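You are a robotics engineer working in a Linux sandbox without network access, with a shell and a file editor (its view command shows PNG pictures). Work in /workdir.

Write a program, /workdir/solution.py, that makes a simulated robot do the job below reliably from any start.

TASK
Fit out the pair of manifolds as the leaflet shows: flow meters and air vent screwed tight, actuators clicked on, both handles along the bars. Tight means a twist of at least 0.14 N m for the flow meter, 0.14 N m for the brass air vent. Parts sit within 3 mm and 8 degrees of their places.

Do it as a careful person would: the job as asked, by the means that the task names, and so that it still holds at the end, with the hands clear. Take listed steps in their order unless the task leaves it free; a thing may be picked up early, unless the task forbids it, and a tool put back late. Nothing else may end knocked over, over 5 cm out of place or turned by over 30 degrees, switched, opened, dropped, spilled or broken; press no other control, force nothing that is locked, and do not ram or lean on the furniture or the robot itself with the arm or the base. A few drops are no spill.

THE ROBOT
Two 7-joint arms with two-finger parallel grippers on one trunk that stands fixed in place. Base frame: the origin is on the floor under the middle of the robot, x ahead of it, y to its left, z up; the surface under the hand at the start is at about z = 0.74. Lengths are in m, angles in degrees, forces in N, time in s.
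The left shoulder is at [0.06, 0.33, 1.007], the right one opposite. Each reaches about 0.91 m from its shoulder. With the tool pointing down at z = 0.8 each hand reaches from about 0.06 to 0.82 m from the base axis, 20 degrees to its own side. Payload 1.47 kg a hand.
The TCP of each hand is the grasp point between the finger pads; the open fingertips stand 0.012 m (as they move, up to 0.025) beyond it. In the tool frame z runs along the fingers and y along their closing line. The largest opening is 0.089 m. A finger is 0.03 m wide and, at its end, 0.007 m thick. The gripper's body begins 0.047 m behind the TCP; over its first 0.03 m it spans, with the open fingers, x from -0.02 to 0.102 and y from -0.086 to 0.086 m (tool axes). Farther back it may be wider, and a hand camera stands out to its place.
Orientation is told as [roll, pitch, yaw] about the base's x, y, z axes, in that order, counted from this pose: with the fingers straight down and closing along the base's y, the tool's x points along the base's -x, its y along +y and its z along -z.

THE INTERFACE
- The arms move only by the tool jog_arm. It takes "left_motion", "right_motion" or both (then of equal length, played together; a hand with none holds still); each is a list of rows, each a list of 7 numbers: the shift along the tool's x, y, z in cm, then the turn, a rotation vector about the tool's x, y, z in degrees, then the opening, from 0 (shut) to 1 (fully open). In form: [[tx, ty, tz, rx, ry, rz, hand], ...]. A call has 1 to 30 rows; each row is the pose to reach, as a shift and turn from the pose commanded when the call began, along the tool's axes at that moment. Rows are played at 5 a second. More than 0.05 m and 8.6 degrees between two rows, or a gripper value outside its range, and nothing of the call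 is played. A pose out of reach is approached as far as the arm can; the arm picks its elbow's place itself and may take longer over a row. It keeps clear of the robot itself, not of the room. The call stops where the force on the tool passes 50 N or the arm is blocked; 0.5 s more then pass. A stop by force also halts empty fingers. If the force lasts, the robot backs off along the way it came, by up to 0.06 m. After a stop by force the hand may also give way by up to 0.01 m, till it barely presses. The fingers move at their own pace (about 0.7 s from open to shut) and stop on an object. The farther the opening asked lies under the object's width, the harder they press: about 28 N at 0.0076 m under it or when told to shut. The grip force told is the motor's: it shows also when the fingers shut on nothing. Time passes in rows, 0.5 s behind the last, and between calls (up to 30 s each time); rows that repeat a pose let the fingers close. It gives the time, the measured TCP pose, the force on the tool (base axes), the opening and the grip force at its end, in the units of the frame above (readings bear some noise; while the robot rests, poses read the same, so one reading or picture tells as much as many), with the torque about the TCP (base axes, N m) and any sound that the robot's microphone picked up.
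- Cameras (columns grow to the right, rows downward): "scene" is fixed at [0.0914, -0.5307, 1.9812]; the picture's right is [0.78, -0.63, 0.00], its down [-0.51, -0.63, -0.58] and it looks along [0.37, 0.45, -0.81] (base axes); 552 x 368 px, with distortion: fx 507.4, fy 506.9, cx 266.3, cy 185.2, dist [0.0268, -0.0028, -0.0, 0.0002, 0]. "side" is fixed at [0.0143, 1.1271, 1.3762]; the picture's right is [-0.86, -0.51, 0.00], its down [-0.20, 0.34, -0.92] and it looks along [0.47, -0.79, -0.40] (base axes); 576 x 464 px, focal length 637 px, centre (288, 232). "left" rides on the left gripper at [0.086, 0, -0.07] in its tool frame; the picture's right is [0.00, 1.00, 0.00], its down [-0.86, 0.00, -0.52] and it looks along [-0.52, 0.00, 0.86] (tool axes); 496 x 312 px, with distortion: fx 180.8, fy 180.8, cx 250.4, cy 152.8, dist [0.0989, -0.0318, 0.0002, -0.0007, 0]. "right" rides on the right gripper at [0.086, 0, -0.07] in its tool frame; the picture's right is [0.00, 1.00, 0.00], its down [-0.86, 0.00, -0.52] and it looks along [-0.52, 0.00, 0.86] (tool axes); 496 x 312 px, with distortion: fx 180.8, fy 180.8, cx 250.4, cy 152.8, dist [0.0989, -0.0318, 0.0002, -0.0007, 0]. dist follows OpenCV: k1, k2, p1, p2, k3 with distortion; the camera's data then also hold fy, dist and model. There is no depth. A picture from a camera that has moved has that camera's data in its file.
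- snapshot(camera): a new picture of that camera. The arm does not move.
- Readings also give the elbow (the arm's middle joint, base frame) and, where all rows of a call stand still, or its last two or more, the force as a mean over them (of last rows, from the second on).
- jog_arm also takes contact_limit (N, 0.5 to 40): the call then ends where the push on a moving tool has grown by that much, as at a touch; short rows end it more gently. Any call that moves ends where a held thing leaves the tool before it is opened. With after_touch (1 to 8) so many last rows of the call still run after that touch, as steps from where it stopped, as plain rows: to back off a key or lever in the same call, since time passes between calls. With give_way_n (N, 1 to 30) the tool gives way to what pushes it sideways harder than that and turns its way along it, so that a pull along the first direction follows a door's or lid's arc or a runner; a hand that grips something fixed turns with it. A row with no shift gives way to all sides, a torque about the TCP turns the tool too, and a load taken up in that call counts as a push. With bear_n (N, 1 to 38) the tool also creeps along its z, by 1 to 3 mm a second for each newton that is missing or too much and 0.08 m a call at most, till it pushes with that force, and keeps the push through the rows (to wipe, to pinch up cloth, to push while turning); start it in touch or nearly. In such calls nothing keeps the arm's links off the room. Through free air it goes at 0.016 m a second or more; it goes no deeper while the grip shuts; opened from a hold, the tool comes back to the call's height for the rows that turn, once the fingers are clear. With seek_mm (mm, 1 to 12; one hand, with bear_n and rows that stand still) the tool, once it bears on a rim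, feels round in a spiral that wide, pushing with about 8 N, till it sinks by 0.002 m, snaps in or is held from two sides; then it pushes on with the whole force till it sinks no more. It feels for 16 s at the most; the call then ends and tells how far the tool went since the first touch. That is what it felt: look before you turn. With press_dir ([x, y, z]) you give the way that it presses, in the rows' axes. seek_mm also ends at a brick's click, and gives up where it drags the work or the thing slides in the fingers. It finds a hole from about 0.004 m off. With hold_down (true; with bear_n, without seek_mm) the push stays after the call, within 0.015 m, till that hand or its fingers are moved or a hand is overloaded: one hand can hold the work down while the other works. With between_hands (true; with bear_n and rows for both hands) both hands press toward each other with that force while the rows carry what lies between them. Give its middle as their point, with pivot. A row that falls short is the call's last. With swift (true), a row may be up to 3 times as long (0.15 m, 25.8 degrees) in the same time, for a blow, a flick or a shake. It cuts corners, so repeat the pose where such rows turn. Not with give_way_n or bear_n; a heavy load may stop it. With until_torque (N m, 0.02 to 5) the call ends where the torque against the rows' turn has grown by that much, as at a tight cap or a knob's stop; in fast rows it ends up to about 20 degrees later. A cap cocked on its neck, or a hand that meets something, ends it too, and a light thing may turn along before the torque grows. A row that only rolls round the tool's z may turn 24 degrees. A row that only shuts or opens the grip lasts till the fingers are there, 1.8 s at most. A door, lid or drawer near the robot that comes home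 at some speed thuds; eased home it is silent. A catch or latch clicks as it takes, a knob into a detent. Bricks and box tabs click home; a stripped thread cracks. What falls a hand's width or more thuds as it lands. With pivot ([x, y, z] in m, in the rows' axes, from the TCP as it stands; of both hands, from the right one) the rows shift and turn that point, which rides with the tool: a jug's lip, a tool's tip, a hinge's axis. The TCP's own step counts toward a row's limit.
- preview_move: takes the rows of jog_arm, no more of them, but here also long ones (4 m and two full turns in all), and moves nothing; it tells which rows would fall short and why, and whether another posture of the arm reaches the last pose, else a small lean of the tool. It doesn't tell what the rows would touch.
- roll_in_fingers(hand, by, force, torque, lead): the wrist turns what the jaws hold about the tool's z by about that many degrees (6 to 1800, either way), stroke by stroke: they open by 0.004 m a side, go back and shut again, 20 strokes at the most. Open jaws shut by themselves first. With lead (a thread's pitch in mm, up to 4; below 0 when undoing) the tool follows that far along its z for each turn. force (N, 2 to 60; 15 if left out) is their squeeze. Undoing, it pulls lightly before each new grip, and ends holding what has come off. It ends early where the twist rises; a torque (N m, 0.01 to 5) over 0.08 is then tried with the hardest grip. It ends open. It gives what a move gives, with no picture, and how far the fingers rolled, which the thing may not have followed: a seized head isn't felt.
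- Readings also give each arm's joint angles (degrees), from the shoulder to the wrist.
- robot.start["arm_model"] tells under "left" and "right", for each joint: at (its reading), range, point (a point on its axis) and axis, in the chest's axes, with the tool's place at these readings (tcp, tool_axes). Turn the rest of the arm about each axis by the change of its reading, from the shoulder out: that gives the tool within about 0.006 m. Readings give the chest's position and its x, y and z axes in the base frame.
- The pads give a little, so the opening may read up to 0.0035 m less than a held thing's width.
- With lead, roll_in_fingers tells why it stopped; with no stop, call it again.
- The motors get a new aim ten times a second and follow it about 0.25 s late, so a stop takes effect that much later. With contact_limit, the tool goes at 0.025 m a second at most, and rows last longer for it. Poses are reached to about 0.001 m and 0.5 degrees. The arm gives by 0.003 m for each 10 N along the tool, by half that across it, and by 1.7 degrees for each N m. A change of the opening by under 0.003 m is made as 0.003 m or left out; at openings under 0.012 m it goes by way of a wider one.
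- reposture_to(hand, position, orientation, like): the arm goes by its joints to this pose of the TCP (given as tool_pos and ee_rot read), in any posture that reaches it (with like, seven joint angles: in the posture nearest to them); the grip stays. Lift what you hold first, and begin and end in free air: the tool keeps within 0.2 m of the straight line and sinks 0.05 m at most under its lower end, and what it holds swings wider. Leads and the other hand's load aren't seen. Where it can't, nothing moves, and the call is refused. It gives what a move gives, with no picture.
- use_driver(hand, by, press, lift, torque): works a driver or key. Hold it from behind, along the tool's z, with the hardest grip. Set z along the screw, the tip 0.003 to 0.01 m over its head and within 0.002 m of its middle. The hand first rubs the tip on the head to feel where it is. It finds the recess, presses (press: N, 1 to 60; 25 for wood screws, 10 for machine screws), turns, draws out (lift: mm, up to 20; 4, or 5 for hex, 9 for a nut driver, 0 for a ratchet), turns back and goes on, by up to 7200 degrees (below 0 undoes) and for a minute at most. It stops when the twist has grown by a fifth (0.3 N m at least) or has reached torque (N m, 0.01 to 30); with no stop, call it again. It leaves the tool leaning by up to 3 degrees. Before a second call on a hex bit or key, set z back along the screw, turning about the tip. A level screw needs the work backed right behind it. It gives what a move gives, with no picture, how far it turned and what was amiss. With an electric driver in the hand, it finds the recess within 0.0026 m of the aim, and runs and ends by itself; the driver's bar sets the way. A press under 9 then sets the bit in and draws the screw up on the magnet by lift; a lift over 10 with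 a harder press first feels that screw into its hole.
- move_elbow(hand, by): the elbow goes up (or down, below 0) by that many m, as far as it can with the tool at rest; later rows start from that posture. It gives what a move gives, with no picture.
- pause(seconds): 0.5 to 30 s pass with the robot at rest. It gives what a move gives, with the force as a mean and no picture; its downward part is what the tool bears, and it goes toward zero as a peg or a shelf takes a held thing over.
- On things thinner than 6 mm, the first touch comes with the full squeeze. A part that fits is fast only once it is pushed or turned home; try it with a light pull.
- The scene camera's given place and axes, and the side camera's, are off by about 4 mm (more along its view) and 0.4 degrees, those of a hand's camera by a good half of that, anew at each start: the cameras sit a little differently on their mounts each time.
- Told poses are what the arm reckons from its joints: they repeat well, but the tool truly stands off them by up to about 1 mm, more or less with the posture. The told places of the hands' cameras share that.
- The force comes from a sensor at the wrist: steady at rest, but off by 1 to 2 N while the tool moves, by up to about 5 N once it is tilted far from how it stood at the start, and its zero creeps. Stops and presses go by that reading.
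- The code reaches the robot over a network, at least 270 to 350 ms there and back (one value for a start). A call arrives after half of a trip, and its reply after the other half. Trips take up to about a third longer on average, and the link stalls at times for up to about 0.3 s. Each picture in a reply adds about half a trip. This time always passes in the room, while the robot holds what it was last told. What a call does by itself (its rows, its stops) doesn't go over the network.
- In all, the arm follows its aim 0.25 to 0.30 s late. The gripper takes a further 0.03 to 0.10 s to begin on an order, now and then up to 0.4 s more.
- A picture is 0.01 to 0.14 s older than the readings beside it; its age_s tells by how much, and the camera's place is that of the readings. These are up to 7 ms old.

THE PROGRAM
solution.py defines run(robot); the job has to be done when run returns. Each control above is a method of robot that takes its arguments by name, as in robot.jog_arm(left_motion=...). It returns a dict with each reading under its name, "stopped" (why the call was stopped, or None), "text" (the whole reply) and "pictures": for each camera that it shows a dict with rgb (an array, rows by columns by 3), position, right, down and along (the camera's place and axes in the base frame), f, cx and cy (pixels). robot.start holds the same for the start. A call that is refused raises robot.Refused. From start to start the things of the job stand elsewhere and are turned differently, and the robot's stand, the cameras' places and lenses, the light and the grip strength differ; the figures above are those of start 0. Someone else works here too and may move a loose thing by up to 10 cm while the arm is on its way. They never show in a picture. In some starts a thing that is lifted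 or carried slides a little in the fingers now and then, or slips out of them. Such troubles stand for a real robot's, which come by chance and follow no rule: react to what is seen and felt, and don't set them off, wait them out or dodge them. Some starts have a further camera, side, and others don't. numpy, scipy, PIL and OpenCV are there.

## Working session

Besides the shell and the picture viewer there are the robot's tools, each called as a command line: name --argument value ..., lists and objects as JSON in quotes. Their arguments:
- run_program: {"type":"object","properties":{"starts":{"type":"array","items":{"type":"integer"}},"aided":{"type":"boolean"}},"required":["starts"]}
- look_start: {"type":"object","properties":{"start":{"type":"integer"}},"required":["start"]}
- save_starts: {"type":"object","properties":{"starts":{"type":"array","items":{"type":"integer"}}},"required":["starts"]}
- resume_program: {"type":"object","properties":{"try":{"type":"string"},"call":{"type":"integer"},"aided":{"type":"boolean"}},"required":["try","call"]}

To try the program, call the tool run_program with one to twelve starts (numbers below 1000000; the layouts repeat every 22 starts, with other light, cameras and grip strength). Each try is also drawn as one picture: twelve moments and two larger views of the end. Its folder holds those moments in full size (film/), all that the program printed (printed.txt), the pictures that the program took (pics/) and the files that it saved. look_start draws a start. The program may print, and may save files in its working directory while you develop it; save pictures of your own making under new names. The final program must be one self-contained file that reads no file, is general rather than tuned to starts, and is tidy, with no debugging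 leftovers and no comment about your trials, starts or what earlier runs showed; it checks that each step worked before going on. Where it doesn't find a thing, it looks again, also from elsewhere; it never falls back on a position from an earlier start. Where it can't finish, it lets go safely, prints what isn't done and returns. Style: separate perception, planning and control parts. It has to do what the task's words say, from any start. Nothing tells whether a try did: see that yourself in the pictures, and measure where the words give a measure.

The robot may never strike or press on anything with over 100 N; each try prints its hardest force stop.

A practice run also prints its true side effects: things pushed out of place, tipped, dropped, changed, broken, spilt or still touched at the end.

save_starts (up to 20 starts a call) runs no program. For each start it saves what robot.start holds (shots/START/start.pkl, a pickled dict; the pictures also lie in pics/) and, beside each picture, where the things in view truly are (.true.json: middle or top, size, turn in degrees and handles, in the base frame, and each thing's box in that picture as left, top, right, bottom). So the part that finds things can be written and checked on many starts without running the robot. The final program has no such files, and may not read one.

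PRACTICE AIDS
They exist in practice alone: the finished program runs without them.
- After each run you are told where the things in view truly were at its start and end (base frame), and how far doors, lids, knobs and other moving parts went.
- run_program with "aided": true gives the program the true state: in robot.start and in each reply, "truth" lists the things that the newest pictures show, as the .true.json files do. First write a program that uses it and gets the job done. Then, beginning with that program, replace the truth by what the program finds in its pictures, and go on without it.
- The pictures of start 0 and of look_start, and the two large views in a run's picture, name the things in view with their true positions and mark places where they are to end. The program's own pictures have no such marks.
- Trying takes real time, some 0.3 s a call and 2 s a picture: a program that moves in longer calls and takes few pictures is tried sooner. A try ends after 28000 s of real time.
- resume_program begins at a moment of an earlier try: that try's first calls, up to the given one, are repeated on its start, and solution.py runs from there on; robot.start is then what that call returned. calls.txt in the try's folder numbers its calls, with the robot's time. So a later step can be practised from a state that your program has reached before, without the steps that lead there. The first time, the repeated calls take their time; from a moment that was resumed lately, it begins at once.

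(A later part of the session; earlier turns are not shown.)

View /workdir/v/ends040.png

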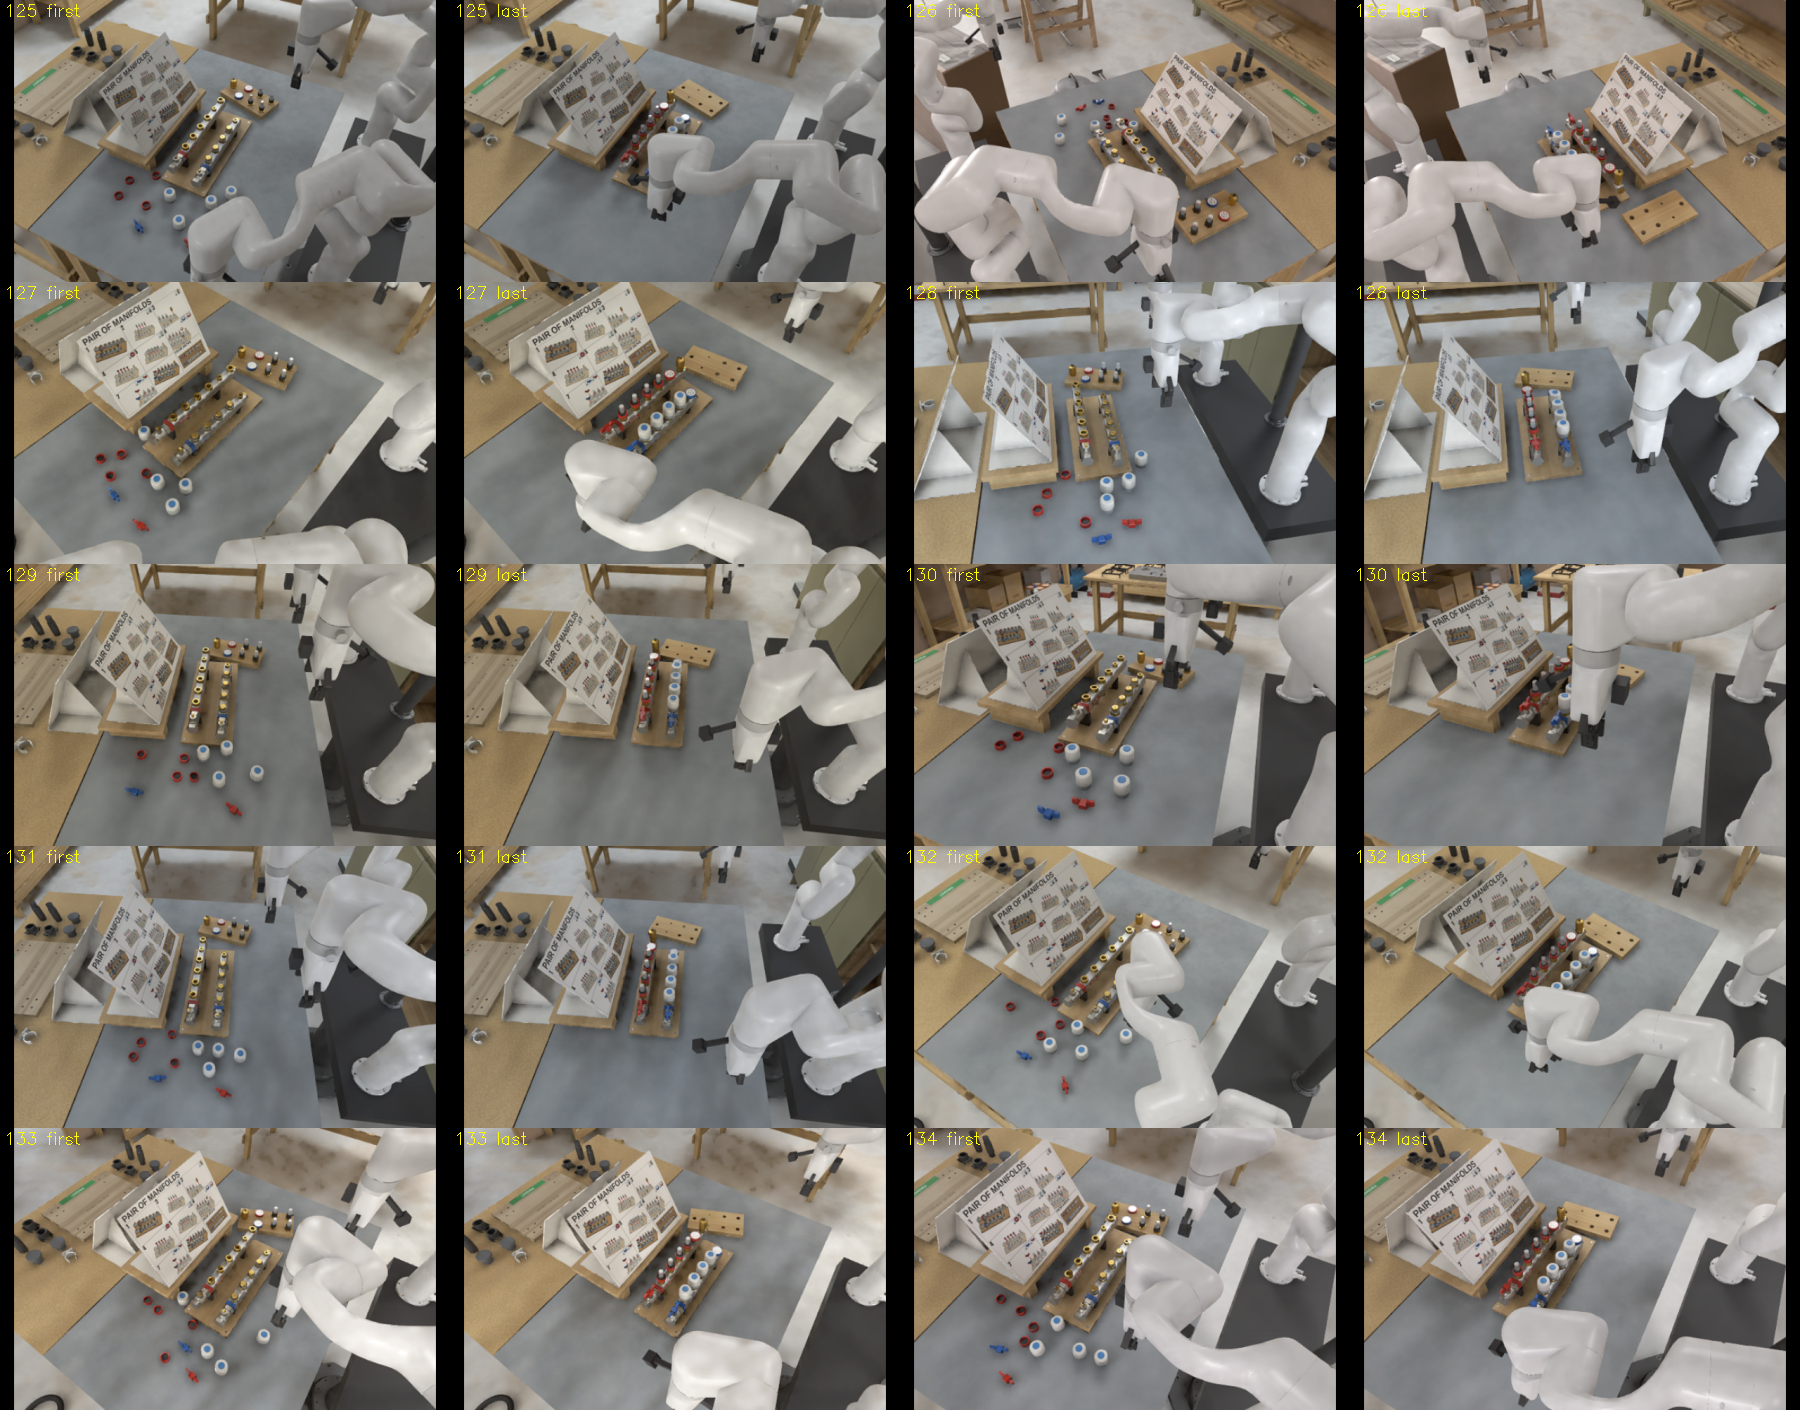

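```bash
cd /workdir && cat runs/039_start*/printed.txt runs/040_start*/printed.txt | sort | uniq -c; echo; for d in runs/0[12][0-9]_start* runs/03[0-8]_start*; do n=$(wc -l < $d/calls.txt 2>/dev/null); t=$(grep -c truth $d/solution.py 2>/dev/null); echo "$d calls=$n truthrefs=$t :: $(tail -1 $d/printed.txt 2>/dev/null | cut -c1-110)"; done | awk -F'calls=' '{split($2,a," "); if (a[1]>300) print}'
```

```text
     22 All parts are fitted.
      2 Trouble: the actuator slipped out of the fingers
      1 Trouble: the blue handle is not between the fingers
      1 Trouble: the fingers have no proper hold of the lock ring
      1 Trouble: the flow meter slipped out of the fingers
      1 Trouble: the left hand met something on its way
      1 Trouble: the lock ring is not between the fingers
      3 Trouble: the lock ring slipped out of the fingers
      1 Trouble: the red handle is not between the fingers

runs/010_start0 calls=392 truthrefs=10 ::    truth {'name': 'red thermometer', 'centre': [0.705, -0.124, 0.848], 'yaw': -90.0, 'tilt': 0, 'foot_top_z': 
runs/011_start0 calls=547 truthrefs=13 ::    truth {'name': 'red lock ring', 'centre': [0.705, 0.116, 0.867], 'yaw': -48.0, 'tilt': 0, 'foot_top_z': [0.
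runs/016_start0 calls=477 truthrefs=4 :: calls 477 sim 620 s real 486 s cpu 13 s
runs/018_start0 calls=1038 truthrefs=4 :: calls 1038 sim 1954 s real 1861 s cpu 60 s
runs/018_start1 calls=430 truthrefs=4 :: calls 430 sim 1058 s real 943 s cpu 36 s
runs/018_start2 calls=865 truthrefs=4 :: calls 865 sim 1532 s real 1414 s cpu 36 s
runs/018_start4 calls=603 truthrefs=4 :: calls 603 sim 1305 s real 1200 s cpu 75 s
runs/023_start23 calls=690 truthrefs=4 :: calls 690 sim 1458 s real 1460 s cpu 52 s
runs/023_start24 calls=749 truthrefs=4 :: calls 749 sim 1562 s real 1594 s cpu 50 s
runs/023_start27 calls=1005 truthrefs=4 :: calls 1005 sim 2025 s real 2325 s cpu 568 s
runs/023_start36 calls=1140 truthrefs=4 :: calls 1140 sim 2432 s real 2482 s cpu 122 s
runs/023_start38 calls=675 truthrefs=4 :: calls 675 sim 1489 s real 1494 s cpu 46 s
runs/023_start40 calls=730 truthrefs=4 :: calls 730 sim 1561 s real 1577 s cpu 82 s
runs/023_start42 calls=1119 truthrefs=4 :: calls 1119 sim 2315 s real 2897 s cpu 886 s
runs/025_start22 calls=791 truthrefs=4 :: calls 791 sim 2125 s real 2702 s cpu 905 s
runs/025_start25 calls=1389 truthrefs=4 :: calls 1389 sim 2882 s real 2827 s cpu 587 s
runs/025_start28 calls=930 truthrefs=4 :: calls 930 sim 1993 s real 1974 s cpu 178 s
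runs/025_start31 calls=847 truthrefs=4 :: calls 847 sim 2349 s real 3687 s cpu 1731 s
runs/025_start33 calls=702 truthrefs=4 :: calls 702 sim 1481 s real 1452 s cpu 173 s
runs/025_start35 calls=642 truthrefs=4 :: calls 642 sim 1261 s real 1186 s cpu 103 s
runs/025_start37 calls=759 truthrefs=4 :: calls 759 sim 1653 s real 1638 s cpu 136 s
runs/025_start41 calls=754 truthrefs=4 :: calls 754 sim 1685 s real 1736 s cpu 237 s
runs/027_start22 calls=716 truthrefs=4 :: calls 716 sim 1580 s real 1425 s cpu 92 s
runs/027_start27 calls=743 truthrefs=4 :: calls 743 sim 1700 s real 1601 s cpu 211 s
runs/027_start36 calls=1059 truthrefs=4 :: calls 1059 sim 2444 s real 2298 s cpu 462 s
runs/027_start40 calls=761 truthrefs=4 :: calls 761 sim 1745 s real 1651 s cpu 226 s
runs/027_start42 calls=697 truthrefs=4 :: calls 697 sim 1487 s real 1315 s cpu 71 s
runs/027_start44 calls=756 truthrefs=4 :: calls 756 sim 1673 s real 1563 s cpu 163 s
runs/027_start45 calls=723 truthrefs=4 :: calls 723 sim 1525 s real 1353 s cpu 82 s
runs/027_start46 calls=709 truthrefs=4 :: calls 709 sim 1489 s real 1320 s cpu 73 s
runs/027_start47 calls=698 truthrefs=4 :: calls 698 sim 1472 s real 1309 s cpu 73 s
runs/027_start48 calls=706 truthrefs=4 :: calls 706 sim 1549 s real 1391 s cpu 98 s
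runs/028_start23 calls=1429 truthrefs=4 :: calls 1429 sim 3064 s real 2541 s cpu 430 s
runs/028_start24 calls=1815 truthrefs=4 :: calls 1815 sim 4128 s real 3565 s cpu 788 s
runs/028_start25 calls=3839 truthrefs=4 :: calls 3839 sim 9345 s real 8176 s cpu 2104 s
runs/028_start26 calls=1144 truthrefs=4 :: calls 1144 sim 2545 s real 2095 s cpu 309 s
runs/028_start28 calls=859 truthrefs=4 :: calls 859 sim 1876 s real 1538 s cpu 148 s
runs/028_start29 calls=1012 truthrefs=4 :: calls 1012 sim 2136 s real 1814 s cpu 210 s
runs/029_start51 calls=2564 truthrefs=4 :: calls 2564 sim 5684 s real 5454 s cpu 834 s
runs/029_start52 calls=1181 truthrefs=4 :: calls 1181 sim 2600 s real 2492 s cpu 274 s
runs/029_start53 calls=1226 truthrefs=4 :: calls 1226 sim 2632 s real 2607 s cpu 327 s
runs/029_start54 calls=1123 truthrefs=4 :: calls 1123 sim 2421 s real 2367 s cpu 197 s
runs/029_start57 calls=862 truthrefs=4 :: calls 862 sim 1941 s real 1954 s cpu 199 s
runs/030_start53 calls=311 truthrefs=4 :: calls 311 sim 702 s real 1040 s cpu 21 s
runs/031_start55 calls=699 truthrefs=4 :: calls 699 sim 1470 s real 2273 s cpu 77 s
runs/031_start56 calls=705 truthrefs=4 :: calls 705 sim 1512 s real 2355 s cpu 80 s
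runs/031_start58 calls=757 truthrefs=4 :: calls 757 sim 1730 s real 2671 s cpu 112 s
runs/031_start59 calls=747 truthrefs=4 :: calls 747 sim 1577 s real 2512 s cpu 90 s
runs/031_start60 calls=727 truthrefs=4 :: calls 727 sim 1554 s real 2401 s cpu 83 s
runs/031_start61 calls=713 truthrefs=4 :: calls 713 sim 1522 s real 2423 s cpu 81 s
runs/031_start62 calls=714 truthrefs=4 :: calls 714 sim 1463 s real 2241 s cpu 72 s
runs/031_start63 calls=683 truthrefs=4 :: calls 683 sim 1444 s real 2242 s cpu 73 s
runs/031_start64 calls=701 truthrefs=4 :: calls 701 sim 1446 s real 2263 s cpu 75 s
runs/031_start65 calls=702 truthrefs=4 :: calls 702 sim 1515 s real 2394 s cpu 78 s
runs/031_start66 calls=703 truthrefs=4 :: calls 703 sim 1535 s real 2386 s cpu 81 s
runs/031_start67 calls=764 truthrefs=4 :: calls 764 sim 1571 s real 2496 s cpu 110 s
runs/032_start67 calls=411 truthrefs=4 :: calls 411 sim 952 s real 1284 s cpu 10 s
runs/033_start68 calls=694 truthrefs=4 :: calls 694 sim 1530 s real 2277 s cpu 77 s
runs/033_start69 calls=691 truthrefs=4 :: calls 691 sim 1505 s real 2239 s cpu 81 s
runs/033_start70 calls=689 truthrefs=4 :: calls 689 sim 1467 s real 2172 s cpu 79 s
runs/033_start71 calls=689 truthrefs=4 :: calls 689 sim 1474 s real 2251 s cpu 69 s
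runs/033_start72 calls=761 truthrefs=4 :: calls 761 sim 1580 s real 2377 s cpu 98 s
runs/033_start73 calls=774 truthrefs=4 :: calls 774 sim 1582 s real 2328 s cpu 75 s
runs/033_start74 calls=712 truthrefs=4 :: calls 712 sim 1507 s real 2242 s cpu 91 s
runs/033_start75 calls=709 truthrefs=4 :: calls 709 sim 1524 s real 2292 s cpu 88 s
runs/033_start76 calls=736 truthrefs=4 :: calls 736 sim 1571 s real 2301 s cpu 86 s
runs/033_start77 calls=691 truthrefs=4 :: calls 691 sim 1447 s real 2215 s cpu 78 s
runs/033_start78 calls=822 truthrefs=4 :: calls 822 sim 1873 s real 2710 s cpu 118 s
runs/033_start79 calls=1386 truthrefs=4 :: calls 1386 sim 4339 s real 6312 s cpu 1559 s
runs/034_start100 calls=750 truthrefs=0 :: All parts are fitted.
runs/034_start101 calls=714 truthrefs=0 :: All parts are fitted.
runs/034_start80 calls=717 truthrefs=0 :: All parts are fitted.
runs/034_start81 calls=852 truthrefs=0 :: All parts are fitted.
runs/034_start82 calls=722 truthrefs=0 :: All parts are fitted.
runs/034_start83 calls=780 truthrefs=0 :: All parts are fitted.
runs/034_start84 calls=746 truthrefs=0 :: All parts are fitted.
runs/034_start85 calls=818 truthrefs=0 :: All parts are fitted.
runs/034_start86 calls=711 truthrefs=0 :: All parts are fitted.
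runs/034_start87 calls=796 truthrefs=0 :: All parts are fitted.
runs/034_start88 calls=695 truthrefs=0 :: All parts are fitted.
runs/034_start89 calls=715 truthrefs=0 :: All parts are fitted.
runs/035_start90 calls=758 truthrefs=0 :: All parts are fitted.
runs/035_start91 calls=695 truthrefs=0 :: All parts are fitted.
runs/035_start92 calls=719 truthrefs=0 :: All parts are fitted.
runs/035_start93 calls=718 truthrefs=0 :: All parts are fitted.
runs/035_start94 calls=700 truthrefs=0 :: All parts are fitted.
runs/035_start95 calls=879 truthrefs=0 :: All parts are fitted.
runs/035_start96 calls=709 truthrefs=0 :: All parts are fitted.
runs/035_start97 calls=804 truthrefs=0 :: Not done: actuator 1
runs/035_start98 calls=691 truthrefs=0 :: All parts are fitted.
runs/035_start99 calls=699 truthrefs=0 :: All parts are fitted.
runs/036_start97 calls=746 truthrefs=0 :: 13 None [-0.5  0.2 -0.5] [0.1, -1.0, 1.9] [40.3, 47.5, -37.4, 75.9, 1.2, 30.2, 41.3] []
runs/037_start102 calls=826 truthrefs=0 :: All parts are fitted.
runs/037_start103 calls=698 truthrefs=0 :: All parts are fitted.
runs/037_start104 calls=719 truthrefs=0 :: All parts are fitted.
runs/037_start105 calls=703 truthrefs=0 :: All parts are fitted.
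runs/037_start106 calls=713 truthrefs=0 :: All parts are fitted.
runs/037_start107 calls=681 truthrefs=0 :: All parts are fitted.
runs/037_start108 calls=722 truthrefs=0 :: All parts are fitted.
runs/037_start109 calls=2034 truthrefs=0 :: Not done: actuator 1
runs/037_start110 calls=805 truthrefs=0 :: All parts are fitted.
runs/037_start111 calls=713 truthrefs=0 :: All parts are fitted.
runs/037_start112 calls=795 truthrefs=0 :: All parts are fitted.
runs/037_start97 calls=756 truthrefs=0 :: All parts are fitted.
runs/038_start109 calls=804 truthrefs=0 :: red handle True 1697.8 []
```

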